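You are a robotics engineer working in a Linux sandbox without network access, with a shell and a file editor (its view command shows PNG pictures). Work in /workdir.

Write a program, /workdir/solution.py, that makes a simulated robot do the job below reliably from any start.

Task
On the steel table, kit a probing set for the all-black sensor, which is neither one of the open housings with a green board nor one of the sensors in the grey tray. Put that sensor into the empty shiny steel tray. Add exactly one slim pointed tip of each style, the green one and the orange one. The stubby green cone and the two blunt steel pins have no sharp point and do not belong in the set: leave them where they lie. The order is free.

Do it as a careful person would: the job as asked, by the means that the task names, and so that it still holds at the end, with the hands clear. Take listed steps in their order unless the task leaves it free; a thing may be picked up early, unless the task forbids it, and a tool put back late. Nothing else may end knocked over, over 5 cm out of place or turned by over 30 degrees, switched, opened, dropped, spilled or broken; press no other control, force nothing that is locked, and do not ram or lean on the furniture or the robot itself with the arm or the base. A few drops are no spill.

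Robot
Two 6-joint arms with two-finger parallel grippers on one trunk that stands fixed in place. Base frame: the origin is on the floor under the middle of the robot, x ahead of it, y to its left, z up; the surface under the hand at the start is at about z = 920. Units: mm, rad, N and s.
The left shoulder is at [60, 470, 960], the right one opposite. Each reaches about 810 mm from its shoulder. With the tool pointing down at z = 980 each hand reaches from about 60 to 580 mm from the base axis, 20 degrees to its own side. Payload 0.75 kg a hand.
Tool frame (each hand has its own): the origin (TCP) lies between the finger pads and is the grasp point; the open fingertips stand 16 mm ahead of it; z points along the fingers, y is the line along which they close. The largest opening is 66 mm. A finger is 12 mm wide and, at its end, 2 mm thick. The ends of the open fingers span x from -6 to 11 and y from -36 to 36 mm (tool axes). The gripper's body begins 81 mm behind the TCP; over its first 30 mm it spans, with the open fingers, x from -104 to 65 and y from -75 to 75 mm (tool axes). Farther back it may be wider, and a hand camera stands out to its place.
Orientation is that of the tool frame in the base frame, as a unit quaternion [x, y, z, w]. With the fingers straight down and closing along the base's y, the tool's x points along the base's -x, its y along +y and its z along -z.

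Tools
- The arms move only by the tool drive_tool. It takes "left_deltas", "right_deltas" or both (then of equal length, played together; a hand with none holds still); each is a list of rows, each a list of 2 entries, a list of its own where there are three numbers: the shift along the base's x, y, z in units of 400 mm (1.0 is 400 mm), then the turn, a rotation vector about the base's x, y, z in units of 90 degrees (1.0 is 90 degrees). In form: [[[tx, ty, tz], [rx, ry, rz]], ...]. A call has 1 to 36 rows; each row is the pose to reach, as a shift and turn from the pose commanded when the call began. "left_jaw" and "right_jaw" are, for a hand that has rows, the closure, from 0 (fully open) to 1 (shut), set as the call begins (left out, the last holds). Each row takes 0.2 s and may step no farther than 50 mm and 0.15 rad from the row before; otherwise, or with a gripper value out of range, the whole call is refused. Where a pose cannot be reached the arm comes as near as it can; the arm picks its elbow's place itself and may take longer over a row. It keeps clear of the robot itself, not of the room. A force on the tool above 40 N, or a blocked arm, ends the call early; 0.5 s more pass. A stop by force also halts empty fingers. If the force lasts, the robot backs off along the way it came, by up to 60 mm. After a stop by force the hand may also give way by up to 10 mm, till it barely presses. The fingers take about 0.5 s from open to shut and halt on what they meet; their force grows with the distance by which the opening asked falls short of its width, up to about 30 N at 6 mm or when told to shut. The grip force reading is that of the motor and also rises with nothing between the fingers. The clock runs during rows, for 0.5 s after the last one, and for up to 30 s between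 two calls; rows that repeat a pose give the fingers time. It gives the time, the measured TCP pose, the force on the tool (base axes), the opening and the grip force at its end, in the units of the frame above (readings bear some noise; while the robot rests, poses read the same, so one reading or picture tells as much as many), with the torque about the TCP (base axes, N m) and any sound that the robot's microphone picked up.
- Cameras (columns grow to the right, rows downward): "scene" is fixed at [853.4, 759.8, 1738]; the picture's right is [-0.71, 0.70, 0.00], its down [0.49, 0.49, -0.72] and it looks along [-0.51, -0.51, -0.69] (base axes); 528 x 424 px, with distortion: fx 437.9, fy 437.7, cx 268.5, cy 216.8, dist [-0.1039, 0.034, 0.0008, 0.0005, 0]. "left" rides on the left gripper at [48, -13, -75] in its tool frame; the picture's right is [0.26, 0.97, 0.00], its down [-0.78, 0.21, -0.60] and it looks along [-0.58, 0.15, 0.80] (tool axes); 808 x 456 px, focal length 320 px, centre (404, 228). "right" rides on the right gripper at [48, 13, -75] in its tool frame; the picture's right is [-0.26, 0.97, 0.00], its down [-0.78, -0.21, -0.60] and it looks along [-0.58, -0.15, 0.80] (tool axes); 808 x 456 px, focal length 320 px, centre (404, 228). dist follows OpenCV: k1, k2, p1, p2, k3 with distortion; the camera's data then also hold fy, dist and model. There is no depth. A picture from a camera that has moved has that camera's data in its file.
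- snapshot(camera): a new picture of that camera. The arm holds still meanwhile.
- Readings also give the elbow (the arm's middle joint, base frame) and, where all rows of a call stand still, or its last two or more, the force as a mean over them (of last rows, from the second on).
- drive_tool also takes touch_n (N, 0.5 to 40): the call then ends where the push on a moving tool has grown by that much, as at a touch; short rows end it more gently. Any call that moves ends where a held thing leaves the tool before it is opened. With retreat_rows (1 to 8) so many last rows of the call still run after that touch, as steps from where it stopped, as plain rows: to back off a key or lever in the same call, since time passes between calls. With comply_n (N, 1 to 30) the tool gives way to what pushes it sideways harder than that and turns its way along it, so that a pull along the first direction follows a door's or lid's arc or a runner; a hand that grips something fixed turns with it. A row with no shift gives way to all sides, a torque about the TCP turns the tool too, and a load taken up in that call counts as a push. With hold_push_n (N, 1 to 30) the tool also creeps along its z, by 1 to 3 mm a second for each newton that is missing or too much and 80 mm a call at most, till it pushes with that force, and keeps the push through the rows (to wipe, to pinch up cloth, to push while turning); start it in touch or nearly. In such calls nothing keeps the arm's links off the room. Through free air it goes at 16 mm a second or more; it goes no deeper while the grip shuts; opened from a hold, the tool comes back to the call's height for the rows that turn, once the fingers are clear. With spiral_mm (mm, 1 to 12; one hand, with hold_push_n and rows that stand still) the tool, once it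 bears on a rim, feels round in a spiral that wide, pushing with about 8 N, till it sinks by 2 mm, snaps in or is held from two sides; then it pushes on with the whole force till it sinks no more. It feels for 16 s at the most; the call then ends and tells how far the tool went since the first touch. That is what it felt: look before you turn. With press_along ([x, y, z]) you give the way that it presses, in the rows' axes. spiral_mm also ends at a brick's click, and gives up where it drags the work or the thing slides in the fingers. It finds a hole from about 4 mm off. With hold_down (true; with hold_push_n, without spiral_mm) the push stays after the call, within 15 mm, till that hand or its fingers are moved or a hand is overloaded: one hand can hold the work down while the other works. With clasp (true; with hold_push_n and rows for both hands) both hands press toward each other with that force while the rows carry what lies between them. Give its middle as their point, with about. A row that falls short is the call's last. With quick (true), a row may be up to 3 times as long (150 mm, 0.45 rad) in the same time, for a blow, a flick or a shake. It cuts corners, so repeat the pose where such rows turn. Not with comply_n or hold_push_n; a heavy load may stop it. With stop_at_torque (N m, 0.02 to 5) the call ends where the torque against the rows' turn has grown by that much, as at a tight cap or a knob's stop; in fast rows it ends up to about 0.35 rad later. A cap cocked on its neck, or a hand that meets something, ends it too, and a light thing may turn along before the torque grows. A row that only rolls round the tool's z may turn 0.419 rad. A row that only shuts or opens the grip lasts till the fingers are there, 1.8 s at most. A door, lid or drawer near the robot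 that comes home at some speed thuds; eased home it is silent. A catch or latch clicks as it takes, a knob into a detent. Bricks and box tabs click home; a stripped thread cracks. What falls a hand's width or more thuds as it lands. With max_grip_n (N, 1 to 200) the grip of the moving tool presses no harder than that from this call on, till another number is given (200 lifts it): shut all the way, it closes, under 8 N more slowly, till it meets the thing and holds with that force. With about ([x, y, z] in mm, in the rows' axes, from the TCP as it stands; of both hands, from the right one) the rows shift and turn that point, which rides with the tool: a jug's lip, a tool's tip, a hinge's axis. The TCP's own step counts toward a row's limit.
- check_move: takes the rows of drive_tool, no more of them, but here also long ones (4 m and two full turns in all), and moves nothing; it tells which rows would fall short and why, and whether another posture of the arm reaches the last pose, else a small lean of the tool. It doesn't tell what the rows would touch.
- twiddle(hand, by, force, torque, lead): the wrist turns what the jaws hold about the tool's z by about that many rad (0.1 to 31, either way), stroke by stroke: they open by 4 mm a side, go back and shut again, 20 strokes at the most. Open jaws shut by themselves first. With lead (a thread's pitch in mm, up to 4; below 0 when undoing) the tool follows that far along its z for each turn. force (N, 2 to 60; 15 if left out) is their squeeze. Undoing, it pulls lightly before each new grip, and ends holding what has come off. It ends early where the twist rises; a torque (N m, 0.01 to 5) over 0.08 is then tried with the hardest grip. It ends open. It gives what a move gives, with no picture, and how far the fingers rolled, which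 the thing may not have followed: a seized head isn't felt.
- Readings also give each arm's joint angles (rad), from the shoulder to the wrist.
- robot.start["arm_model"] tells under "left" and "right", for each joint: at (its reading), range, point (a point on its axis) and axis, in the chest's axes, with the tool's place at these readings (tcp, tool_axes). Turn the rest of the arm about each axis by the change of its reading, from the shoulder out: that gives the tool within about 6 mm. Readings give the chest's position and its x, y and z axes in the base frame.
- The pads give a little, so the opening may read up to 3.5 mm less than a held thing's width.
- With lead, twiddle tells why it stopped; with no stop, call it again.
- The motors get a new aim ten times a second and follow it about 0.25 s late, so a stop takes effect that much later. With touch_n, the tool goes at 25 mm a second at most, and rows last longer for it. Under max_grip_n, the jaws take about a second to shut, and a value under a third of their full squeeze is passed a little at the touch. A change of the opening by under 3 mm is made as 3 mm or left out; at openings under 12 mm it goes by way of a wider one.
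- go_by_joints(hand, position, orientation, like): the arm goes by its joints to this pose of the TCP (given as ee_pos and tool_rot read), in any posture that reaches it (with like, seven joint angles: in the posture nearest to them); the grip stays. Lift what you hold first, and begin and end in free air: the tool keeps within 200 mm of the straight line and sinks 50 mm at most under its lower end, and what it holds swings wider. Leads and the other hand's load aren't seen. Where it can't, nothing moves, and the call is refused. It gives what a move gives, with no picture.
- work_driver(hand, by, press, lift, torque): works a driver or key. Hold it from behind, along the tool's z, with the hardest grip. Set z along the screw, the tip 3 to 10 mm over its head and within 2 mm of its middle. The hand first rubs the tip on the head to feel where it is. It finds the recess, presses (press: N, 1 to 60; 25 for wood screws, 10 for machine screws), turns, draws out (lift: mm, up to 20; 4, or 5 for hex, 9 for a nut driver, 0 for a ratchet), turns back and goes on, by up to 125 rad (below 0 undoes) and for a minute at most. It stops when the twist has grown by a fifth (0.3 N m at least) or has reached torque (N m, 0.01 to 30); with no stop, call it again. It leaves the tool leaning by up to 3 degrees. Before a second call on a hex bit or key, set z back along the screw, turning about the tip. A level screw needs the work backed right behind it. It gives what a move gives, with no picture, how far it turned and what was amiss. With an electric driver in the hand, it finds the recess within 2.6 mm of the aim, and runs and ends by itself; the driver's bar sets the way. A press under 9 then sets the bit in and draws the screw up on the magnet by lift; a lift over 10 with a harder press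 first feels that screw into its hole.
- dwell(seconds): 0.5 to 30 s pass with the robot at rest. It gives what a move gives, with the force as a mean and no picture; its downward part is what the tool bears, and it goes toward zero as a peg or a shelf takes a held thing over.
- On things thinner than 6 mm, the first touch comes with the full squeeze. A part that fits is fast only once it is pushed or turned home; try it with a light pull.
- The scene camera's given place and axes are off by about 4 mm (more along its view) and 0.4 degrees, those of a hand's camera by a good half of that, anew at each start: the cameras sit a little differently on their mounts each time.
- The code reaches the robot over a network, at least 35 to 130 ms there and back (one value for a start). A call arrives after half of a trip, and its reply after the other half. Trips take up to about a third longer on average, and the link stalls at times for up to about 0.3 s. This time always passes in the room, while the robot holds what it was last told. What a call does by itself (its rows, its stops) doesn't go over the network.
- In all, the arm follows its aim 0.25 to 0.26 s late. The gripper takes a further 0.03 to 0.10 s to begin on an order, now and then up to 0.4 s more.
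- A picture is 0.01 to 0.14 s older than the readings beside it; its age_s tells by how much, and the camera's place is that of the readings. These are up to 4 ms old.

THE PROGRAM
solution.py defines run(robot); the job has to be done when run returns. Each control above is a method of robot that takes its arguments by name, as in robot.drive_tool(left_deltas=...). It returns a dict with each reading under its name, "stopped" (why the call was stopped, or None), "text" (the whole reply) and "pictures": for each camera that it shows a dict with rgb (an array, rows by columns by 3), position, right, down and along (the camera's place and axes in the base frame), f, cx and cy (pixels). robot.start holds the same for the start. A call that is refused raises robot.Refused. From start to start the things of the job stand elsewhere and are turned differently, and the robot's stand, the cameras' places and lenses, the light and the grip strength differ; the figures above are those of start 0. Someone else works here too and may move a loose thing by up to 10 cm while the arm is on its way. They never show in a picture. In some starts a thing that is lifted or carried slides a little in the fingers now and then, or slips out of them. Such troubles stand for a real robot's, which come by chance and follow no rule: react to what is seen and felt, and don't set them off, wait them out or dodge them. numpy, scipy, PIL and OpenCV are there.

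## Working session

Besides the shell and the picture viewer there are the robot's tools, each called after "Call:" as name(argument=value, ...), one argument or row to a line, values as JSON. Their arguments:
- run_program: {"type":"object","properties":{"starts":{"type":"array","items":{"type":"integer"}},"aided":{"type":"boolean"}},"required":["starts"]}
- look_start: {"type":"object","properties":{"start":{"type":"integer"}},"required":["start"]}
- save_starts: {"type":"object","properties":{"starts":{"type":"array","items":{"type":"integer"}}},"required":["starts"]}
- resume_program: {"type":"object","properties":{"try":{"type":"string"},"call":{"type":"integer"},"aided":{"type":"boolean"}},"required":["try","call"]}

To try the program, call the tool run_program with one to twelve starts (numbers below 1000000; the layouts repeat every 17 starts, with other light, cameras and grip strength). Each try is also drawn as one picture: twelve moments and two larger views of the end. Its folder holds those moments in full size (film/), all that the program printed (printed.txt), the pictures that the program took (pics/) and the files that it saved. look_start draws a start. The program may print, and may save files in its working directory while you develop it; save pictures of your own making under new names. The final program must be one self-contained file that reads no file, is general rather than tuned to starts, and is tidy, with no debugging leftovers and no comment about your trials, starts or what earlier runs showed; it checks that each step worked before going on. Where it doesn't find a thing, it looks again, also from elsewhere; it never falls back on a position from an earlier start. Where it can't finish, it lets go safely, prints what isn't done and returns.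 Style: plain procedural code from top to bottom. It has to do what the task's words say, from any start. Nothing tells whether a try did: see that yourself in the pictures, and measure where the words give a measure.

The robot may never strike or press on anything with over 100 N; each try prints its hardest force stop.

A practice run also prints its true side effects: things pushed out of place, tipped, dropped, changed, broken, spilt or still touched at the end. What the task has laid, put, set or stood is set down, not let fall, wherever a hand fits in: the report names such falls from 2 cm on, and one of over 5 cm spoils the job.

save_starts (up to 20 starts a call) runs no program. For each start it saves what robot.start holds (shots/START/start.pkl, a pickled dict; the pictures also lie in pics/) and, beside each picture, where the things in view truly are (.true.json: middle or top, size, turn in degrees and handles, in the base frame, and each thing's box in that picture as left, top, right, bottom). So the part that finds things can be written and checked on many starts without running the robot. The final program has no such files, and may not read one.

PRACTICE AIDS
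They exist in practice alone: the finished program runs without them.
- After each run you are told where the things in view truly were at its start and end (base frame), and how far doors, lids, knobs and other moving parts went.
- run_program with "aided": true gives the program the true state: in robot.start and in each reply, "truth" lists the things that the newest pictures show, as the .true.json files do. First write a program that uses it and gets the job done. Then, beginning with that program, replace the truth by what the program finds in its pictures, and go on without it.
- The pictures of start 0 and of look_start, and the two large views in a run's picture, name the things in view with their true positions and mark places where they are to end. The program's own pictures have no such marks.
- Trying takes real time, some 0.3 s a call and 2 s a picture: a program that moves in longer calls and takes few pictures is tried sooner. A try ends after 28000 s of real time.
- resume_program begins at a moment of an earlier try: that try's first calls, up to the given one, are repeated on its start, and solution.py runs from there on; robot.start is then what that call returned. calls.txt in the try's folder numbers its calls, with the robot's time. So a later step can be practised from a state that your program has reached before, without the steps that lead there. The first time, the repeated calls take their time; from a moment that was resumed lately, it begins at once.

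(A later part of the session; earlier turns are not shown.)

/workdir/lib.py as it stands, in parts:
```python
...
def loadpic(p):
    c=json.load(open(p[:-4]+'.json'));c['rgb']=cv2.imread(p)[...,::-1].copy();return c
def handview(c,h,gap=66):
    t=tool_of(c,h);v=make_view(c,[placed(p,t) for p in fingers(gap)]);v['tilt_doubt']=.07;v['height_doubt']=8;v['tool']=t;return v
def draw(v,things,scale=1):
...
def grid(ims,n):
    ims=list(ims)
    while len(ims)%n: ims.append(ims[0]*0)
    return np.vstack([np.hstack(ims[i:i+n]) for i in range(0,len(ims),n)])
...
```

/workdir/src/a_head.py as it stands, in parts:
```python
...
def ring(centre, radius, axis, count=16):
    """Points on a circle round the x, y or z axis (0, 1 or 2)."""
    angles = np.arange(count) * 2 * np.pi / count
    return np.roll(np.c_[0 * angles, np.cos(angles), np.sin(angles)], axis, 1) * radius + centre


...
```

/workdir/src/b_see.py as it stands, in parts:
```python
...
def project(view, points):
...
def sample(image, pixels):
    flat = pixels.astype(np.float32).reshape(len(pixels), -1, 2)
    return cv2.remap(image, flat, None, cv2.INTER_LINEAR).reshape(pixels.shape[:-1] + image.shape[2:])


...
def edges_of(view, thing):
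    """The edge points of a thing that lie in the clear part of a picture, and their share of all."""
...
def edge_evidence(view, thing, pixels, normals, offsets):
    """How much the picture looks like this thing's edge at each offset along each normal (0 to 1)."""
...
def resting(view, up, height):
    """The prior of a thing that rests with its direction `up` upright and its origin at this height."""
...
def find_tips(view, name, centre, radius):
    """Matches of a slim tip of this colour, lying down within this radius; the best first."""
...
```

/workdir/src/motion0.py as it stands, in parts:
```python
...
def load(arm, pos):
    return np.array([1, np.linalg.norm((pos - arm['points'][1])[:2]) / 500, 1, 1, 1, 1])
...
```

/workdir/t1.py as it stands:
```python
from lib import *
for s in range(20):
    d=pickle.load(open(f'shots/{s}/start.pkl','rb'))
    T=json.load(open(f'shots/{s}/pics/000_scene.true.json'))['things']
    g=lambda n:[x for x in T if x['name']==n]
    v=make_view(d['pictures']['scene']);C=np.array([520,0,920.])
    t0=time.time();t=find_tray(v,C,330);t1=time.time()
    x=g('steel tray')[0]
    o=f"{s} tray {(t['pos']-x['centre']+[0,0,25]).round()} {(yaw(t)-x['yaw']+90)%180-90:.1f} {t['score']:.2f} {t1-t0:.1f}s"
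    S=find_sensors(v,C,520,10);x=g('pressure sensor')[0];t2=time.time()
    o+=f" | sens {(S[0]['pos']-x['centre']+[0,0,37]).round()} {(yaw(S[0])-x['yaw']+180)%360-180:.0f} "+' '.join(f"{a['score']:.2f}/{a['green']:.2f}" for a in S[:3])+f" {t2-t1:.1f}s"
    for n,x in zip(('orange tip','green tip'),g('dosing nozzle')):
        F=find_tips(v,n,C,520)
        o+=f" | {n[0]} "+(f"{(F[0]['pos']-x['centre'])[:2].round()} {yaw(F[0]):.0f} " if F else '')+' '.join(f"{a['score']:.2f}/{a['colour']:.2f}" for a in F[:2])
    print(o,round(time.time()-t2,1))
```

```bash
cd /workdir && cat solution.py | tail -60; cat t2.py t4.py fing.py; cat shots/0/pics/000_scene.true.json | head -c 3000
```

```text
    arm['aim'] = arm['joints'] + arm['lag'].mean(0) * [1, .5, 1, 1, 1, 1]
    return arm
def note(arm, reply):
    h = arm['hand']
    arm['pos'] = np.array(reply[h + '_ee_pos'])
    arm['rot'] = Rotation.from_quat(reply[h + '_tool_rot']).as_matrix()
    arm['joints'] = inverse(arm, arm['pos'], arm['rot'], np.array(reply[h + '_joint angles'])[JOINTS])[0]
    arm['gap'] = reply[h + '_finger_gap']
def load(arm, pos):
    return np.array([1, np.linalg.norm((pos - arm['points'][1])[:2]) / 500, 1, 1, 1, 1])
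def drive(robot, arm, pos, rot, step=30, **options):
    shift, spin = pos - arm['pos'], turn_between(arm['rot'], rot)
    count = int(np.clip(np.ceil(max(np.linalg.norm(shift) / step, np.linalg.norm(spin) / .1)), 1, 34))
    joints, aim = arm['joints'], arm['aim']
    lag = aim - joints
    p0, r0, _ = forward(arm, aim)
    rows, run, last = [], np.zeros(6), (p0, r0)
    for k in np.arange(1, count + 1) / count:
        p = arm['pos'] + k * shift
        goal = inverse(arm, p, turn(k * spin) @ arm['rot'], joints)[0]
        change = goal - joints
        run = np.where(change * run > 0, run + change, change)
        limits = arm['lag'] * load(arm, p)
        full = np.where(change > 0, limits[1], limits[0])
        lag = lag + (full - lag) * np.clip(np.abs(change) / .003, 0, 1) * (np.where(change > 0, full > lag, full < lag) | (np.abs(run) > .03))
        joints = goal
        pc, rc, _ = forward(arm, joints + lag)
        n = int(np.ceil(max(np.linalg.norm(pc - last[0]) / 48, np.linalg.norm(turn_between(last[1], rc)) / .145, .5)))
        for i in range(1, n + 1):
            pi = last[0] + (pc - last[0]) * i / n; ri = turn(turn_between(last[1], rc) * i / n) @ last[1]
            rows.append([((pi - p0) / 400).tolist(), (turn_between(r0, ri) / (np.pi / 2)).tolist()])
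        last = pc, rc
    before = arm['joints']
    reply = robot.drive_tool(**{arm['hand'] + '_deltas': rows + rows[-1:]}, **options)
    note(arm, reply)
    arm['aim'] = joints + lag
    seen = (arm['aim'] - arm['joints']) / load(arm, pos)
    for j in range(6):
        if abs(run[j]) > .015 and (arm['joints'][j] - before[j]) * np.sign(run[j]) > .008:
            side = int(run[j] > 0)
            arm['lag'][side, j] += .5 * (seen[j] - arm['lag'][side, j])
    print(arm['hand'][0], len(rows), (arm['pos'] - pos).round(1), np.degrees(turn_between(rot, arm['rot'])).round(1), reply['stopped'], round(np.linalg.norm(reply[arm['hand']+'_wrist_force'])), (arm['lag'][:, 1:3].T.ravel() * 1000).round())
    return reply
def run(robot):
    arms={h:make_arm(robot.start,h) for h in ('left','right')}
    T={t['name']:t for t in robot.start['truth']}
    tray=np.array(T['steel tray']['centre']);s=np.array(T['pressure sensor']['centre'])
    n=np.array([t for t in robot.start['truth'] if 'nozzle' in t['name']][0]['centre'])
    def look(h,target,back,z,tilt,daz=0,roll=0):
        a=arms[h];sh=a['points'][1];d=target-sh;az=np.arctan2(d[1],d[0])+daz
        p=np.r_[target[:2],z]-back*np.array([np.cos(az),np.sin(az),0])
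        while np.linalg.norm(p-200*attitude(az,tilt)[:,2]-sh)>575 and tilt<1: tilt+=.03
        drive(robot,a,p,attitude(az,tilt,roll));robot.snapshot(camera=h)
    h='right'
    look(h,tray,170,1100,0);look(h,tray,120,1050,0);look(h,tray,60,1030,0);look(h,tray,120,1050,.5);look(h,tray,130,1080,0,.8);look(h,tray,130,1080,0,-.8)
    look(h,n,30,1040,0);look(h,n,10,990,0,-.6);look(h,n,10,975,0,-.6);look(h,n,10,990,0,1)
    drive(robot,arms[h],np.array([330,-470,1100.]),attitude(0))
    h='left'
    look(h,s,150,1080,0);look(h,s,60,1050,.6)
    look(h,tray,170,1100,0);look(h,tray,120,1060,.6);look(h,tray,30,1050,.7)
from lib import *
ims=[]
def crop(v,t,scale,w=130,h=110):
    u=project(v,t['pos']+UP*(25 if t['name']=='sensor' else 0)+(13*t['rot'][:,0] if 'tip' in t['name'] else 0))
    im=draw(dict(v,rgb=(255*np.clip(v['rgb']/200.,0,1)**.7).astype(np.uint8)),[t],scale)
    return cv2.getRectSubPix(im,(520,440),tuple(u*scale))
for p in sorted(glob.glob('runs/002_start0/pics/0*_left.png'))[1:]:
    v=handview(loadpic(p),'left');S=find_sensors(v,np.array([656,286,920.]),130,3);t=S[0]
    print(p[-12:],t['pos'],np.degrees(turn_between(turn(UP*np.radians(-84)),t['rot'])),[(round(a['score'],2),round(a['share'],2),round(a['green'],2)) for a in S]);ims.append(crop(v,t,2))
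for p in sorted(glob.glob('runs/002_start0/pics/0*_right.png'))[1:]:
    v=handview(loadpic(p),'right');S=find_tips(v,'orange tip',np.array([510,-167,920.]),130);t=S[0]
    print(p[-12:],t['pos'],np.degrees(turn_between(turn(UP*np.radians(90)),t['rot'])),[(round(a['score'],2),round(a['edge'],2),round(a['colour'],2)) for a in S]);ims.append(crop(v,t,3))
    t=find_tray(v,np.array([355,0,920.]),120);print('   tray',t['pos'],np.degrees(turn_between(turn(UP*np.radians(165)),t['rot'])),t['score'],t['share'])
cv2.imwrite('z.png',grid([ims[i] for i in(1,3,4,6,9,10)],3))
import lib
from lib import *
D=[(handview(loadpic(p),h),t) for p,h,t in pickle.load(open('fits.pkl','rb')) if t['name']=='tray' and t['share']>.5][::2]
v,t=D[1];p,n=tray_edges(v,t);k=len(p)//2
print('sign',((project(v,p[:k])-project(v,p[k:]))*n[:k]).sum(1).round(1)[::12])
def score(x):
    lib.TRAY_HALF[:]=x[:2];lib.TRAY_HEIGHT,lib.TRAY_FLOOR,lib.BEAD,lib.CREASE=x[2:]
    o=[]
    for i,(v,t) in enumerate(D):
        f=fit(v,t,3,resting(v,UP,TABLE));p,n,_=edges_of(v,f)
        o.append(edge_evidence(v,f,project(v,p),n,np.array([0.])).mean())
    return np.mean(o)
x=np.array([109,89,49.,2,1.6,.8]);best=score(x);print(best,len(D))
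for st in(1,1,.5):
    for j in range(1,6):
        for sg in(1,-1):
            while True:
                y=x.copy();y[j]+=sg*st*[1,1,1,1,.3,.3][j];s=score(y)
                if s>best: best,x=s,y
                else: break
    print(x,best,flush=True)
from dev import *
M=np.array([[0.258,0.966,0.0],[-0.775,0.207,-0.597],[-0.577,0.154,0.802]])
def parts(p):
    xa,xb,ty,xc,xd,w,xe,ze,r,y0,xf,w2=p
    blade=[(x,y,16) for x in(xa,xb) for y in(0,ty)]+[(x,y,-58) for x in(xc,xd) for y in(0,)]+[(x,w,-58) for x in(xc,xd)]
    a=np.linspace(0,2*np.pi,12,endpoint=False)
    bulge=[(xe+r*np.cos(t),y,ze+r*np.sin(t)) for t in a for y in(y0,w2)]
    carr=[(x,y,z) for x in(xc,xf) for y in(y0,w2) for z in(-55,-81)]
    return [np.array(q,float) for q in(blade,bulge,carr)]
def mask(p,C,gap,sg):
    m=np.zeros((456*2,808*2),np.uint8);MM=M*[[sg,1,sg],[1,sg,1],[1,sg,1]]
    for s in(-1,1):
        for q in parts(p):
            P=(q+[0,gap/2,0])*[1,s,1]-C;d=P@MM.T
            u=d[:,:2]/np.maximum(d[:,2:],3)*320.1+[404,228]
            cv2.fillConvexPoly(m,cv2.convexHull(np.round((u*2+.5)*16).astype(np.int32)),255,shift=4)
    return cv2.resize(m,(808,456),interpolation=cv2.INTER_AREA)/255.
names=[('000_left',65.9,1),('006_left',43.9,1),('008_left',22,1),('010_left',0,1),('054_right',43.9,-1),('056_right',22,-1),('058_right',0,-1)]
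ims=[cv2.imread(f'runs/005_start7/pics/{n[0]}.png') for n in names]
obs=[]
for im in ims:
    m=(cv2.GaussianBlur(im.mean(2),(0,0),1)<75).astype(np.uint8)
    obs.append(m.astype(float))
def res(x):
    o=[]
    for (n,g,sg),m in zip(names,obs):
        C=x[12:15] if sg>0 else x[15:18]
        d=(mask(x[:12],C,g,sg)-m)
        d=np.where(d>0,d*.5,d)
        d=cv2.resize(d,(202,114),interpolation=cv2.INTER_AREA)[25:]
        o.append(cv2.GaussianBlur(d,(0,0),1).ravel())
    return np.r_[np.concatenate(o),(x[12:15]-[47.6,-13,-75])/3,(x[15:18]-[47.6,13,-75])/3,x[0]+x[1]-5]
x0=np.r_[-2,8,1,-14,20,22,17,-50,11,3,19,24,47.6,-10.7,-75,47.6,13,-75]
def jac(x):
    return np.array([(res(x+d)-res(x-d))/.5 for d in np.eye(18)*.25]).T
r=least_squares(res,x0,jac,loss='soft_l1',f_scale=.2,max_nfev=15)
print(r.x)
out=[]
for (n,g,sg),im in list(zip(names,ims)):
    m=(mask(r.x[:12],r.x[12:15] if sg>0 else r.x[15:18],g,sg)>.5).astype(np.uint8)
    im=(255*np.clip(im/200.,0,1)**0.6).astype(np.uint8)
    cv2.drawContours(im,cv2.findContours(m,cv2.RETR_LIST,1)[0],-1,(0,0,255),1);out.append(im)
cv2.imwrite('z.png',np.vstack([np.hstack(out[:2]),np.hstack([out[3],out[5]])]))
{"time_s": 0.0, "things": [{"name": "pressure sensor", "centre": [656.0, 286.0, 957.0], "size": [105.0, 94.0, 74.0], "yaw": -84.0, "tilt": 0, "foot_top_z": [920.0, 994.0], "box": [154, 313, 200, 360]}, {"name": "steel tray", "centre": [355.0, 0.0, 945.0], "size": [220.0, 180.0, 50.0], "yaw": 165.0, "tilt": 0, "foot_top_z": [920.0, 970.0], "box": [154, 163, 255, 240]}, {"name": "dosing nozzle", "centre": [510.0, -167.0, 927.0], "size": [16.0, 16.0, 45.0], "yaw": 0.0, "tilt": 90, "foot_top_z": [917.0, 938.0], "box": [119, 195, 130, 206]}, {"name": "dosing nozzle", "centre": [410.0, -167.0, 927.0], "size": [16.0, 16.0, 45.0],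 "yaw": 0.0, "tilt": 90, "foot_top_z": [917.0, 938.0], "box": [148, 180, 157, 187]}, {"name": "tumbling cone", "centre": [684.0, 46.0, 932.0], "size": [28.0, 28.0, 24.0], "yaw": 23.0, "tilt": 0, "foot_top_z": [920.0, 944.0], "box": [103, 273, 116, 286]}, {"name": "eight millimetre gauge pin", "centre": [631.0, -163.0, 925.0], "size": [14.0, 14.0, 55.0], "yaw": 0.0, "tilt": 87, "foot_top_z": [915.0, 935.0], "box": [82, 219, 94, 231]}, {"name": "nine millimetre gauge pin", "centre": [371.0, 227.0, 926.0], "size": [15.0, 15.0, 55.0], "yaw": 0.0, "tilt": 87, "foot_top_z": [914.0, 937.0], "box": [249, 244, 268, 260]}]}
```

View /workdir/start0/pics/000_scene.png

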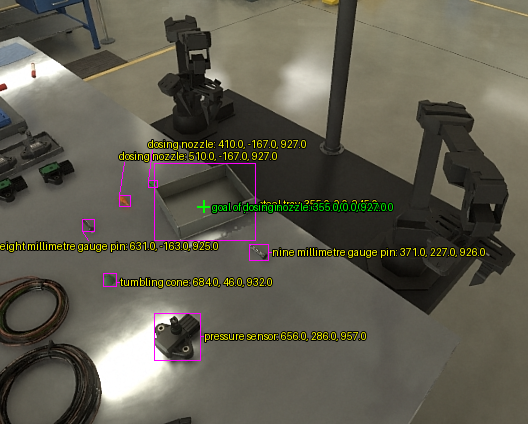

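View /workdir/z.png

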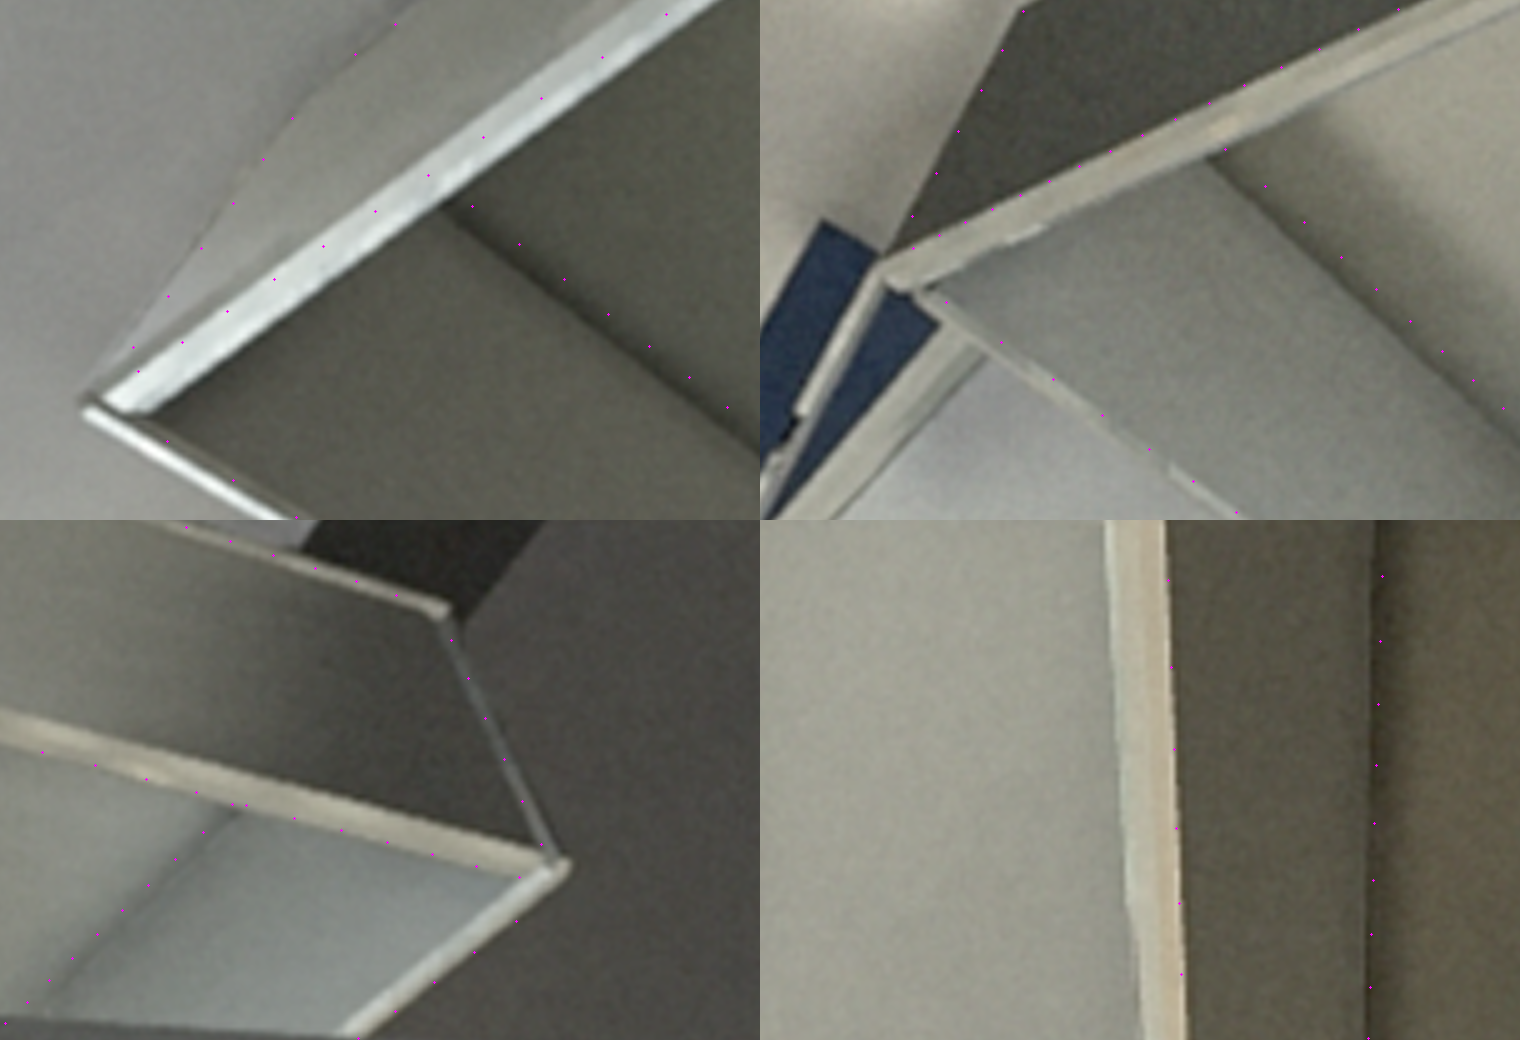

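```bash
cd /workdir && sed -i 's/^BEAD, CREASE = .*/BEAD, CREASE = 1.5, 2.2/' src/a_head.py && (python t1.py > t1.out &  python t3.py > t3.out; wait); cat t1.out t3.out
```

```text
0 tray [-5. -1.  1.] -0.4 0.61 0.8s | sens [-9. -3. -0.] 0 0.74/0.00 0.72/0.13 0.65/0.22 1.0s | o [ -8. -17.] 94 0.80/0.42 0.24/0.23 | g [-10. -17.] -99 0.68/0.39 0.68/0.21 0.2
1 tray [18. -5. -1.] -1.2 0.56 0.8s | sens [12. -3. -0.] 0 0.76/0.00 0.73/0.30 0.43/0.00 1.1s | o [ 13. -15.] 88 0.84/0.46 0.24/0.15 | g [ 13. -15.] 86 0.82/0.36 0.56/0.19 0.3
2 tray [-1.  9. -1.] 0.8 0.64 0.8s | sens [-6.  3. -0.] -1 0.71/0.00 0.61/0.22 0.59/0.21 1.1s | o [-3. -2.] 98 0.72/0.39 0.42/0.17 | g [-1. -3.] 99 0.75/0.34 0.69/0.23 0.5
3 tray [19. 11. -1.] -0.8 0.51 0.8s | sens [11.  5. -0.] -0 0.74/0.00 0.66/0.21 0.54/0.00 1.1s | o [16.  0.] 95 0.81/0.44 0.45/0.16 | g [20.  0.] 91 0.61/0.30 0.58/0.20 0.3
4 tray [8. 6. 0.] 0.0 0.60 0.7s | sens [3. 1. 0.] -0 0.76/0.00 0.64/0.01 0.61/0.17 1.0s | o [  3. -12.] 99 0.78/0.43 0.28/0.15 | g [  2. -10.] 97 0.77/0.34 0.66/0.22 0.3
5 tray [ 5. -5. -0.] -0.4 0.59 0.7s | sens [-2. -1. -0.] -0 0.75/0.00 0.73/0.23 0.44/0.00 1.2s | o [  3. -17.] 106 0.46/0.29 0.34/0.14 | g [  1. -16.] 90 0.74/0.38 0.63/0.35 0.3
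6 tray [ 2. -5.  0.] 0.4 0.59 0.8s | sens [-2.  1. -0.] 0 0.71/0.00 0.40/0.00 0.39/0.00 1.2s | o [  1. -16.] 93 0.75/0.45 0.34/0.16 | g [  0. -16.] 92 0.82/0.38 0.54/0.20 0.4
7 tray [ 0. -7. -1.] -0.3 0.58 0.7s | sens [-0. -8. -0.] 1 0.66/0.00 0.37/0.00 0.34/0.00 1.1s | o [ -3. -20.] 89 0.82/0.47 0.42/0.19 | g [ -2. -18.] 90 0.83/0.43 0.60/0.23 0.3
8 tray [-2.  2.  0.] 0.1 0.63 0.8s | sens [  44. -750.    0.] -157 0.77/0.03 0.75/0.00 0.35/0.00 1.2s | o [ -5. -12.] 89 0.80/0.43 0.34/0.17 | g [ -6. -12.] 89 0.83/0.37 0.56/0.23 0.3
9 tray [ 9. -3. -0.] -0.2 0.62 0.8s | sens [6. 2. 0.] 0 0.74/0.00 0.72/0.00 0.64/0.27 1.0s | o [  9. -16.] 93 0.67/0.42 0.32/0.16 | g [  8. -16.] 94 0.76/0.35 0.60/0.19 0.3
10 tray [-0.  6. -0.] 0.0 0.64 0.8s | sens [-1.  2. -0.] 1 0.72/0.00 0.60/0.24 0.58/0.23 1.1s | o [-2. -9.] 95 0.79/0.42 0.47/0.17 | g [-2. -8.] 93 0.80/0.36 0.65/0.24 0.3
11 tray [-0. -2. -0.] 0.4 0.55 0.8s | sens [-1. -4.  0.] -1 0.69/0.00 0.61/0.22 0.60/0.23 1.2s | o [ -0. -16.] -82 0.71/0.38 0.12/0.16 | g [ -0. -15.] 86 0.73/0.34 0.62/0.22 0.3
12 tray [-1. -7. -1.] -0.6 0.54 0.7s | sens [-3. -7. -0.] 1 0.73/0.00 0.47/0.00 0.35/0.00 1.2s | o [ -2. -16.] 90 0.91/0.43 0.41/0.18 | g [ -2. -16.] 90 0.80/0.38 0.51/0.18 0.2
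13 tray [-1. -1. -0.] -0.3 0.60 0.8s | sens [-3.  0. -0.] -0 0.76/0.00 0.46/0.00 0.39/0.00 1.2s | o [ -3. -15.] 90 0.85/0.50 0.39/0.21 | g [ -4. -14.] 90 0.84/0.41 0.55/0.21 0.2
14 tray [20.  2. -1.] -0.3 0.63 0.9s | sens [16. -1. -0.] -1 0.73/0.00 0.62/0.24 0.40/0.00 1.2s | o [ 18. -14.] 98 0.67/0.40 0.26/0.15 | g [ 18. -14.] 101 0.65/0.35 0.54/0.19 0.3
15 tray [19.  6. -1.] 0.6 0.54 0.8s | sens [11.  6. -0.] 0 0.74/0.00 0.73/0.00 0.51/0.00 1.2s | o [19. -5.] 92 0.71/0.40 0.46/0.22 | g [21. -3.] 91 0.66/0.34 0.55/0.18 0.2
16 tray [ 7. -5. -0.] 0.0 0.58 0.8s | sens [ 1. -6. -0.] -0 0.74/0.00 0.68/0.23 0.65/0.00 1.2s | o [  3. -17.] 90 0.75/0.46 0.32/0.18 | g [  3. -17.] 89 0.84/0.40 0.60/0.22 0.2
17 tray [ 7. -7. -1.] 0.2 0.57 0.7s | sens [-3. -6. -0.] 1 0.78/0.00 0.59/0.00 0.54/0.00 1.1s | o [  4. -20.] 92 0.76/0.42 0.46/0.21 | g [  4. -21.] 90 0.86/0.34 0.50/0.18 0.3
18 tray [ 6. -0. -1.] -1.2 0.58 0.7s | sens [ 2.  3. -0.] 0 0.78/0.00 0.75/0.25 0.50/0.00 1.1s | o [  3. -11.] 89 0.85/0.48 0.31/0.17 | g [  3. -11.] 89 0.82/0.41 0.64/0.21 0.3
19 tray [-2.  3.  1.] 0.4 0.59 0.8s | sens [-2. -1. -0.] 0 0.78/0.00 0.64/0.21 0.60/0.21 1.2s | o [ -4. -14.] 91 0.85/0.44 0.45/0.22 | g [ -5. -14.] 91 0.76/0.33 0.69/0.21 0.2
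0 0 r t [ 266. -114. 1124.] lean 1 E [-0.1 -5.3  2.5] tool [ 0.1 -5.4 -2.5] d [-11.4  10.4   3.7] 0.68 0.53
0 1 r t [ 265. -145. 1102.] lean 0 E [-0.1 -4.3  4.3] tool [ 3.7 -2.2 -4.3] d [0.4 6.3 4. ] 0.62 0.68
0 2 r t [ 290. -103. 1052.] lean 1 E [-0.7 -4.8  4.5] tool [ 4.4 -1.9 -4.5] d [-3.8  8.7  4.9] 0.63 0.65
0 3 r t [ 321.  -51. 1030.] lean 0 E [-0.3 -4.5  4.3] tool [ 3.9 -2.1 -4.3] d [-3.5  8.   4. ] 0.65 0.62
0 4 r t [ 292. -105. 1052.] lean 29 E [-1.2 -5.8  5.3] tool [ 2.3 -2.1 -7.3] d [-5.8  6.   8.9] 0.69 0.75
0 5 r t [ 388. -127. 1080.] lean 0 E [-2.4 -4.8  3. ] tool [ 4.   3.5 -3. ] d [-2.6  7.7  9.6] 0.69 0.74
0 6 r t [ 229.  -27. 1080.] lean 0 E [ 1.  -3.8  3.8] tool [-0.2 -4.  -3.8] d [-7.9  8.3  7. ] 0.70 0.84
0 7 r t [ 484. -182. 1040.] lean 3 E [  0.8 -11.6  -0.1] tool [  5.8 -10.1  -0.3] d [-13.   18.1  12.9] 0.45 0.21
0 10 r t [ 510. -177.  989.] lean 7 E [-6.  -1.4  8.1] tool [ 0.4  6.  -8.2] d [13.1 21.5  7.5] 0.61 0.31
0 11 l s [ 513.  329. 1079.] lean 1 E [ 4.2  1.  -5. ] tool [-3.8  2.3  5. ] d [-2.   0.2  7.4] 0.70 1.00
0 12 l s [ 598.  303. 1052.] lean 34 E [ 7.2 -4.8 -6.8] tool [-3.  -2.5 10.3] d [-64.3 -42.5   3.2] 0.38 1.00
0 13 l t [ 263.  145. 1100.] lean 0 E [ 1.7 -3.2 -5.1] tool [-3.6 -0.2  5.1] d [ 4.3  5.  -7.2] 0.71 0.77
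0 14 l t [ 289.  102. 1061.] lean 34 E [ 4.7 -4.2 -5.7] tool [-1.7  1.8  8.1] d [ 1.8  2.7 -2.7] 0.60 0.76
0 15 l t [ 340.   26. 1050.] lean 40 E [ 4.8 -4.8 -5.5] tool [-1.6  1.5  8.4] d [-2.6  2.5 -2.2] 0.73 0.53
4 0 r t [ 311. -168. 1125.] lean 1 E [ 2.1 -0.8  6.9] tool [-2.1 -0.9 -6.9] d [-15.8  11.3  -9.8] 0.51 0.15
4 1 r t [ 294.  -77. 1101.] lean 0 E [ 0.4 -5.7  2.7] tool [ 4.7 -3.3 -2.6] d [-5.6 10.3  1.2] 0.66 0.68
4 2 r t [ 319.  -35. 1050.] lean 3 E [ 0.1 -5.6  3.6] tool [ 4.5 -3.  -3.9] d [-4.2 10.3  2.4] 0.67 0.66
4 3 r t [ 352.   16. 1026.] lean 16 E [ 0.1 -5.   4.4] tool [ 2.8 -2.6 -5.4] d [-2.9  8.9  6.9] 0.70 0.59
4 4 r t [ 320.  -38. 1053.] lean 29 E [-0.2 -5.8  5.4] tool [ 1.9 -2.8 -7.1] d [-4.4  8.4  8.8] 0.74 0.74
4 5 r t [ 418.  -57. 1080.] lean 31 E [-1.3 -5.8  2.2] tool [ 3.5  2.7 -4.6] d [-3.2  7.9 -2.8] 0.65 0.78
4 6 r t [ 256.   39. 1080.] lean 31 E [ 1.1 -5.2  4.6] tool [-2.2 -5.3 -4. ] d [-8.7  9.9 13. ] 0.73 0.73
4 7 r t [ 534. -183. 1040.] lean 16 E [ 6.9 -0.3  1.9] tool [-6.  -3.9 -0.3] d [  7.3 -47.4  10.5] 0.60 0.13
4 10 r t [ 561. -178.  989.] lean 29 E [-3.5 -5.2  3.9] tool [ 2.8  3.3 -5.9] d [-2.5 16.1 -6.3] 0.58 0.29
4 11 l s [ 547.  286. 1079.] lean 12 E [-1.   1.6 -2.8] tool [2.1 1.2 2.4] d [-6.   7.3  2.6] 0.65 1.00
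4 12 l s [ 632.  252. 1049.] lean 34 E [-0.5  1.2 -2.4] tool [2.1 0.9 1.5] d [-4.4  6.3 -1.7] 0.69 0.80
4 13 l t [ 275.  202. 1096.] lean 1 E [ 1.3  3.1 -1.5] tool [1.6 2.9 1.6] d [-5.7  6.2 14.5] 0.70 0.84
4 14 l t [ 306.  161. 1062.] lean 35 E [-0.8  1.  -1.1] tool [ 1.7 -0.   0.1] d [-0.6  6.7 -7.5] 0.65 0.73
4 15 l t [ 364.   93. 1052.] lean 41 E [ 0.1  1.5 -0.8] tool [ 1.3  1.  -0.1] d [-0.2  8.6 -2.3] 0.75 0.53
10 0 r t [ 305. -181. 1125.] lean 1 E [-2.  -0.7 -3.6] tool [ 2.  -0.6  3.6] d [-9.8  3.1 19.1] 0.67 0.32
10 1 r t [ 278. -156. 1099.] lean 0 E [-0.8  1.  -3.4] tool [-0.4  1.2  3.4] d [-2.5 -0.  10.7] 0.70 0.79
10 2 r t [ 306. -116. 1050.] lean 0 E [-0.6  1.6 -3.9] tool [-1.   1.3  3.9] d [-0.7 -0.8  9.5] 0.71 0.67
10 3 r t [ 339.  -66. 1030.] lean 0 E [-0.1  1.2 -3.6] tool [-0.9  0.7  3.6] d [ 0.9 -0.6  5.8] 0.75 0.65
10 4 r t [ 306. -117. 1054.] lean 29 E [ 1.4  2.1 -3. ] tool [-0.8  0.   3.8] d [ 1.6 -2.6  2.2] 0.68 0.75
10 5 r t [ 399. -144. 1080.] lean 0 E [ 1.5  1.3 -2.8] tool [-1.  -1.7  2.8] d [ 4.4  1.9 -2.8] 0.69 0.73
10 6 r t [ 246.  -38. 1080.] lean 0 E [-0.9 -1.  -4.3] tool [ 1.1 -0.9  4.3] d [-1.   4.4 -3.8] 0.69 0.68
10 7 r t [ 483. -233. 1039.] lean 0 E [ 3.7  2.3 -2. ] tool [-4.4  0.2  2. ] d [16.2 -9.1  2.4] 0.61 0.14
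10 10 r t [ 510. -228.  988.] lean 0 E [ 1.8 -0.2 -3.1] tool [ 0.1 -1.8  3.1] d [ 1.6  4.5 -3.9] 0.69 0.25
10 11 l s [ 513.  241. 1080.] lean 8 E [-1.1 -1.1  1.9] tool [ 0.2 -1.5 -2. ] d [-7.4 -2.2  1.5] 0.65 1.00
10 12 l s [ 593.  200. 1051.] lean 34 E [-1.5  0.4  1.5] tool [ 0.4 -0.3 -2.1] d [-1.7 -0.9  1.9] 0.63 0.67
10 13 l t [ 282.  126. 1097.] lean 0 E [-0.9  0.8  1.2] tool [ 1.1 -0.3 -1.2] d [-5.4  0.   7.5] 0.65 0.86
10 14 l t [ 307.   83. 1062.] lean 34 E [-1.6  0.9  1. ] tool [ 0.8 -0.9 -1.7] d [-3.9 -0.4  3.3] 0.67 0.72
10 15 l t [ 358.    8. 1050.] lean 40 E [-2.6  0.5  0.5] tool [ 1.1 -1.9 -1.5] d [-3.9  4.1  1.6] 0.72 0.51
15 0 r t [ 263. -122. 1125.] lean 1 E [ 5.3  1.7 -3.2] tool [-5.3  1.7  3.1] d [-13.3 -12.  -17.2] 0.61 0.39
15 1 r t [ 357.  -85. 1102.] lean 7 E [ 2.9  3.9 -3. ] tool [-4.4  0.1  3.6] d [-8.  -8.2  2.7] 0.69 0.78
15 2 r t [ 387.  -46. 1050.] lean 12 E [ 3.3  3.6 -3.6] tool [-4.1 -0.5  4.5] d [-6.6 -7.4  0.3] 0.71 0.70
15 3 r t [ 423.    2. 1032.] lean 24 E [ 4.1  6.  -2.6] tool [-5.5  0.4  5.3] d [  2.9 -11.2   2.1] 0.67 0.60
15 4 r t [ 386.  -45. 1054.] lean 29 E [ 3.7  4.4 -3.5] tool [-3.3 -0.3  5.9] d [-3.2 -7.8 -2.3] 0.69 0.72
15 5 r t [ 479.  -81. 1079.] lean 42 E [ 3.2  5.1 -1.7] tool [-2.2 -3.9  4.3] d [  1.4 -15.1  16.3] 0.75 0.71
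15 6 r t [ 329.   36. 1079.] lean 43 E [ 1.8  6.  -3.8] tool [0.8 5.8 4.5] d [-2.7 -9.6  0.5] 0.68 0.67
15 7 r t [ 485. -135. 1041.] lean 12 E [ 4.2  4.  -2.6] tool [-5.2  0.5  3.8] d [ 2.4 -5.   0.3] 0.69 0.25
15 10 r t [ 511. -128.  988.] lean 22 E [ 3.   4.6 -3.3] tool [-2.7 -3.5  4.7] d [ 1.2 -9.5 12. ] 0.68 0.65
15 11 l s [ 484.  269. 1079.] lean 0 E [-1.7  2.6  0.5] tool [ 2.7  1.6 -0.5] d [1.1 8.3 0.2] 0.73 1.00
15 12 l s [ 565.  232. 1054.] lean 35 E [-1.8  3.3  0.1] tool [ 2.5  2.2 -1.8] d [ 3.9  7.3 -2.1] 0.73 0.79
15 13 l t [ 342.  174. 1100.] lean 0 E [-1.8  1.2  1.7] tool [ 2.1 -0.5 -1.7] d [-0.7  6.4 -8.7] 0.75 0.76
15 14 l t [ 376.  135. 1061.] lean 34 E [-1.7  2.4  1.9] tool [ 1.3  0.3 -3.2] d [ 3.   4.9 -6.7] 0.69 0.72
15 15 l t [ 437.   69. 1051.] lean 40 E [-0.6  2.   2.9] tool [-0.5  1.  -3.4] d [-1.5  4.  -2.4] 0.77 0.53
```

```bash
cd /workdir && ls runs/*/pics | head -150; cat dev.py
```

```text
runs/002_start0/pics:
000_left.json
000_left.png
000_right.json
000_right.png
000_scene.json
000_scene.png
003_left.json
003_left.png
007_left.json
007_left.png
010_left.json
010_left.png
013_left.json
013_left.png
017_left.json
017_left.png
020_left.json
020_left.png
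024_left.json
024_left.png
028_right.json
028_right.png
032_right.json
032_right.png
035_right.json
035_right.png
038_right.json
038_right.png
039_scene.json
039_scene.png

runs/003_start1/pics:
000_left.json
000_left.png
000_right.json
000_right.png
000_scene.json
000_scene.png

runs/004_start1/pics:
000_left.json
000_left.png
000_right.json
000_right.png
000_scene.json
000_scene.png

runs/005_start7/pics:
000_left.json
000_left.png
000_right.json
000_right.png
000_scene.json
000_scene.png
006_left.json
006_left.png
008_left.json
008_left.png
010_left.json
010_left.png
014_scene.json
014_scene.png
054_right.json
054_right.png
056_right.json
056_right.png
058_right.json
058_right.png
062_scene.json
062_scene.png

runs/006_start0/pics:
000_left.json
000_left.png
000_right.json
000_right.png
000_scene.json
000_scene.png
002_right.json
002_right.png
004_right.json
004_right.png
007_right.json
007_right.png
009_right.json
009_right.png
011_right.json
011_right.png
014_right.json
014_right.png
016_right.json
016_right.png
019_right.json
019_right.png
021_right.json
021_right.png
024_right.json
024_right.png
028_left.json
028_left.png
030_left.json
030_left.png
033_left.json
033_left.png
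035_left.json
035_left.png
037_left.json
037_left.png

runs/006_start10/pics:
000_left.json
000_left.png
000_right.json
000_right.png
000_scene.json
000_scene.png
002_right.json
002_right.png
004_right.json
004_right.png
007_right.json
007_right.png
009_right.json
009_right.png
011_right.json
011_right.png
014_right.json
014_right.png
017_right.json
017_right.png
019_right.json
019_right.png
021_right.json
021_right.png
024_right.json
024_right.png
028_left.json
028_left.png
030_left.json
030_left.png
032_left.json
032_left.png
035_left.json
035_left.png
037_left.json
037_left.png

runs/006_start15/pics:
000_left.json
import pickle,json,numpy as np,cv2
from scipy.spatial.transform import Rotation as Rot
from scipy.optimize import least_squares
np.set_printoptions(suppress=True,precision=2,linewidth=170)
def proj(c,P):
    d=np.atleast_2d(P)-c['position']
    x=d@c['right']/(d@c['along']);y=d@c['down']/(d@c['along'])
    if 'dist' in c:
        k1,k2,p1,p2,k3=c['dist'];r=x*x+y*y;g=1+k1*r+k2*r*r+k3*r**3
        x,y=x*g+2*p1*x*y+p2*(r+2*x*x),y*g+p1*(r+2*y*y)+2*p2*x*y
    return np.c_[c['cx']+c['f']*x,c['cy']+c.get('fy',c['f'])*y]
def moved(c,x,about=None):
    R=Rot.from_rotvec(np.radians(x[3:6])); c=dict(c)
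    a=c['position'] if about is None else about
    c['position']=a+R.apply(c['position']-a)+x[:3]
    for k in('right','down','along'): c[k]=R.apply(c[k])
    return c
S=np.array([[i,j,k] for i in(-.5,.5) for j in(-.5,.5) for k in(-.5,.5)])
def corners(t):
    s=np.array(t['size'])
    if t['tilt']>80 and t['yaw']==0: s=s[[0,2,1]]
    elif t['tilt']>2: return None
    return Rot.from_euler('z',t['yaw'],degrees=True).apply(S*s)+t['centre']
def truecam(c,things,about=None):
    H,W=c['rgb'].shape[:2]
    ob=[(corners(t),np.array(t['box'],float)) for t in things if 'box' in t and corners(t) is not None and 'wire' not in t['name']]
    def res(x):
        cc=moved(c,x,about);o=[]
        for P,b in ob:
            if ((P-cc['position'])@c['along']).min()<20: o+=[0]*4; continue
            u=proj(cc,P);m=np.r_[u.min(0),u.max(0)]-b
            o+=list(m*((b>0)&(b<[W,H,W,H])))
        return np.r_[o,x[:3]/100]
    r=least_squares(res,np.zeros(6),loss='soft_l1')
    return r.x,np.abs(r.fun[:-3]).mean(),len(ob)
```

```bash
cd /workdir && cat > t5.py <<'EOF'
from lib import *
ims=[]
for s in (0,4,10,15):
    P=[p for p in sorted(glob.glob(f'runs/006_start{s}/pics/*_right.png'))][-3:]
    T=json.load(open(f'shots/{s}/pics/000_scene.true.json'))['things']
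    n=[t for t in T if 'nozzle' in t['name']][0]
    for p in P[1:]:
        v=handview(loadpic(p),'right')
        F=find_tips(v,'orange tip',np.array(n['centre']),150)
        t=F[0]
        u=project(v,t['pos']+13*t['rot'][:,0])
        sc=4
        im=cv2.resize(v['rgb'][...,::-1],None,fx=sc,fy=sc,interpolation=cv2.INTER_CUBIC)
        ims.append(cv2.getRectSubPix(im,(460,440),tuple(u*sc)))
        print(p,t['pos'],t['score'],t['edge'])
cv2.imwrite('z.png',grid(ims,4))
EOF
python t5.py
```

```text
runs/006_start0/pics/021_right.png [ 500.78 -181.5   936.11] 0.8968888888888888 0.6116350451381797
runs/006_start0/pics/024_right.png [ 503.94 -186.89  939.78] 0.9190821256038647 0.609017687349884
runs/006_start4/pics/021_right.png [ 529.24 -133.51  927.06] 0.954563258911085 0.7014901685130631
runs/006_start4/pics/024_right.png [ 529.9  -129.1   937.28] 0.9338194054963544 0.7425082187300992
runs/006_start10/pics/021_right.png [ 504.53 -225.15  938.07] 0.8558399529273316 0.6213724794929263
runs/006_start10/pics/024_right.png [ 509.13 -235.42  936.18] 0.9079903147699758 0.6256348261518381
runs/006_start15/pics/021_right.png [ 510.21 -124.79  936.67] 0.8746569075937786 0.6242178192862832
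runs/006_start15/pics/023_right.png [ 514.53 -130.54  923.19] 0.9380473564709698 0.6948748120127143
```

View /workdir/z.png

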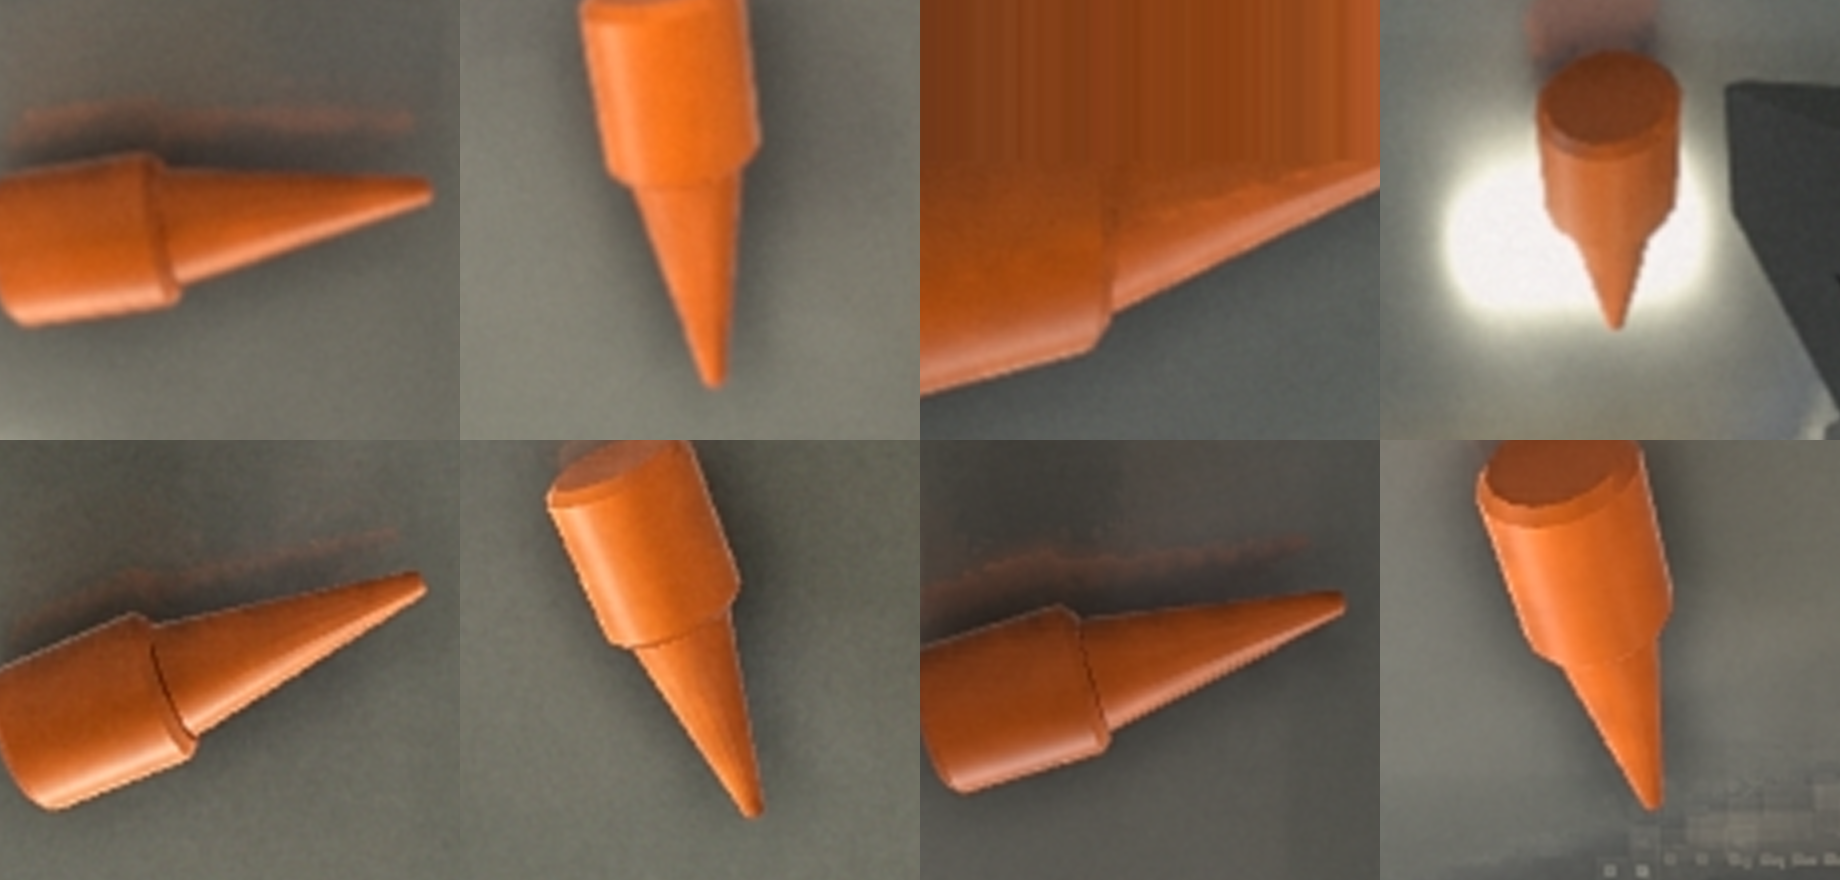

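```bash
cd /workdir && cat > t6.py <<'EOF'
import lib
from lib import *
D=[]
for s in (0,4,10,15):
    P=[p for p in sorted(glob.glob(f'runs/006_start{s}/pics/*_right.png'))][-3:]
    T=json.load(open(f'shots/{s}/pics/000_scene.true.json'))['things']
    n=[t for t in T if 'nozzle' in t['name']][0]
    for p in P:
        v=handview(loadpic(p),'right')
        t=find_tips(v,'orange tip',np.array(n['centre']),150)[0]
        if t['share']<.95: continue
        rgb=cv2.GaussianBlur(v['rgb'].astype(np.float32),(0,0),.7)
        v['orange']=(rgb[...,0]-rgb[...,2])/200; del v['slopes orange']
        v['height_doubt']=50
        D.append((v,t,p))
def shape(x):
    r,L,c,rb,rp,r2=x
    return [np.vstack([ring([-10,0,0],r-c,0,24),ring([-10+c,0,0],r,0,24),ring([-10+L-c,0,0],r2,0,24),ring([-10+L,0,0],r2-c,0,24)]),
            np.vstack([ring([-10+L,0,0],rb,0,24),ring([34.5,0,0],rp,0,24),[[35,0,0]]])]
def score(x,show=False):
    o=[]
    for v,t,pp in D:
        f=fit(v,dict(t,parts=shape(x)),2,resting(v,UP,TABLE+8));p,n,_=edges_of(v,f)
        off=np.arange(-3,3.1,.25)
        e=edge_evidence(v,f,project(v,p),n,off)
        sl=-(sample(v['slopes orange'],project(v,p)[:,None]+off[:,None]*n[:,None])*n[:,None]).sum(2)
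        w=np.maximum(sl,0)**4; m=(w@off)/(w.sum(1)+1e-12)
        o.append(-np.mean(np.minimum(m**2,2)))
        if show: print(pp,f['pos'],np.linalg.norm(f['pos']-v['pos']).round(),f['score'].round(2),o[-1].round(2))
    return np.mean(o)
x=np.array([8,20,1,6,.8,8.]);best=score(x);print(best,len(D))
for st in(1,.5,.25):
  for _ in range(2):
    for j in range(6):
        for sg in(1,-1):
            while True:
                y=x.copy();y[j]+=sg*st*[.4,1,.4,.4,.3,.4][j];s=score(y)
                if s>best: best,x=s,y
                else: break
    print(x,best,flush=True)
score(x,1)
EOF
python t6.py
```

```text
-0.3062548242813202 10
[ 8.  17.   1.   6.4  1.1  8. ] -0.11228509119864967
[ 8.  18.   1.   6.   1.1  8. ] -0.08532427117360403
[ 8.  17.5  1.   6.2  1.1  8. ] -0.06683124237519597
[ 8.  17.5  1.   6.2  1.1  8. ] -0.06683124237519597
[ 7.9 17.5  1.   6.1  1.1  7.9] -0.05806271629473514
[ 7.9 17.5  1.   6.1  1.1  7.9] -0.05806271629473514
runs/006_start0/pics/019_right.png [ 505.05 -183.15  925.3 ] 150.0 0.77 -0.08
runs/006_start0/pics/021_right.png [ 505.81 -184.1   925.22] 136.0 0.76 -0.09
runs/006_start0/pics/024_right.png [ 504.36 -182.39  928.08] 140.0 0.81 -0.03
runs/006_start4/pics/024_right.png [ 529.86 -126.71  936.59] 161.0 0.74 -0.07
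runs/006_start10/pics/019_right.png [ 509.18 -227.64  929.09] 149.0 0.79 -0.06
runs/006_start10/pics/021_right.png [ 508.98 -227.65  928.07] 135.0 0.77 -0.05
runs/006_start10/pics/024_right.png [ 509.78 -231.56  927.78] 143.0 0.81 -0.04
runs/006_start15/pics/018_right.png [ 518.27 -127.19  927.42] 151.0 0.77 -0.05
runs/006_start15/pics/021_right.png [ 517.38 -126.26  926.33] 140.0 0.74 -0.05
runs/006_start15/pics/023_right.png [ 514.74 -127.26  918.75] 143.0 0.8 -0.05
```

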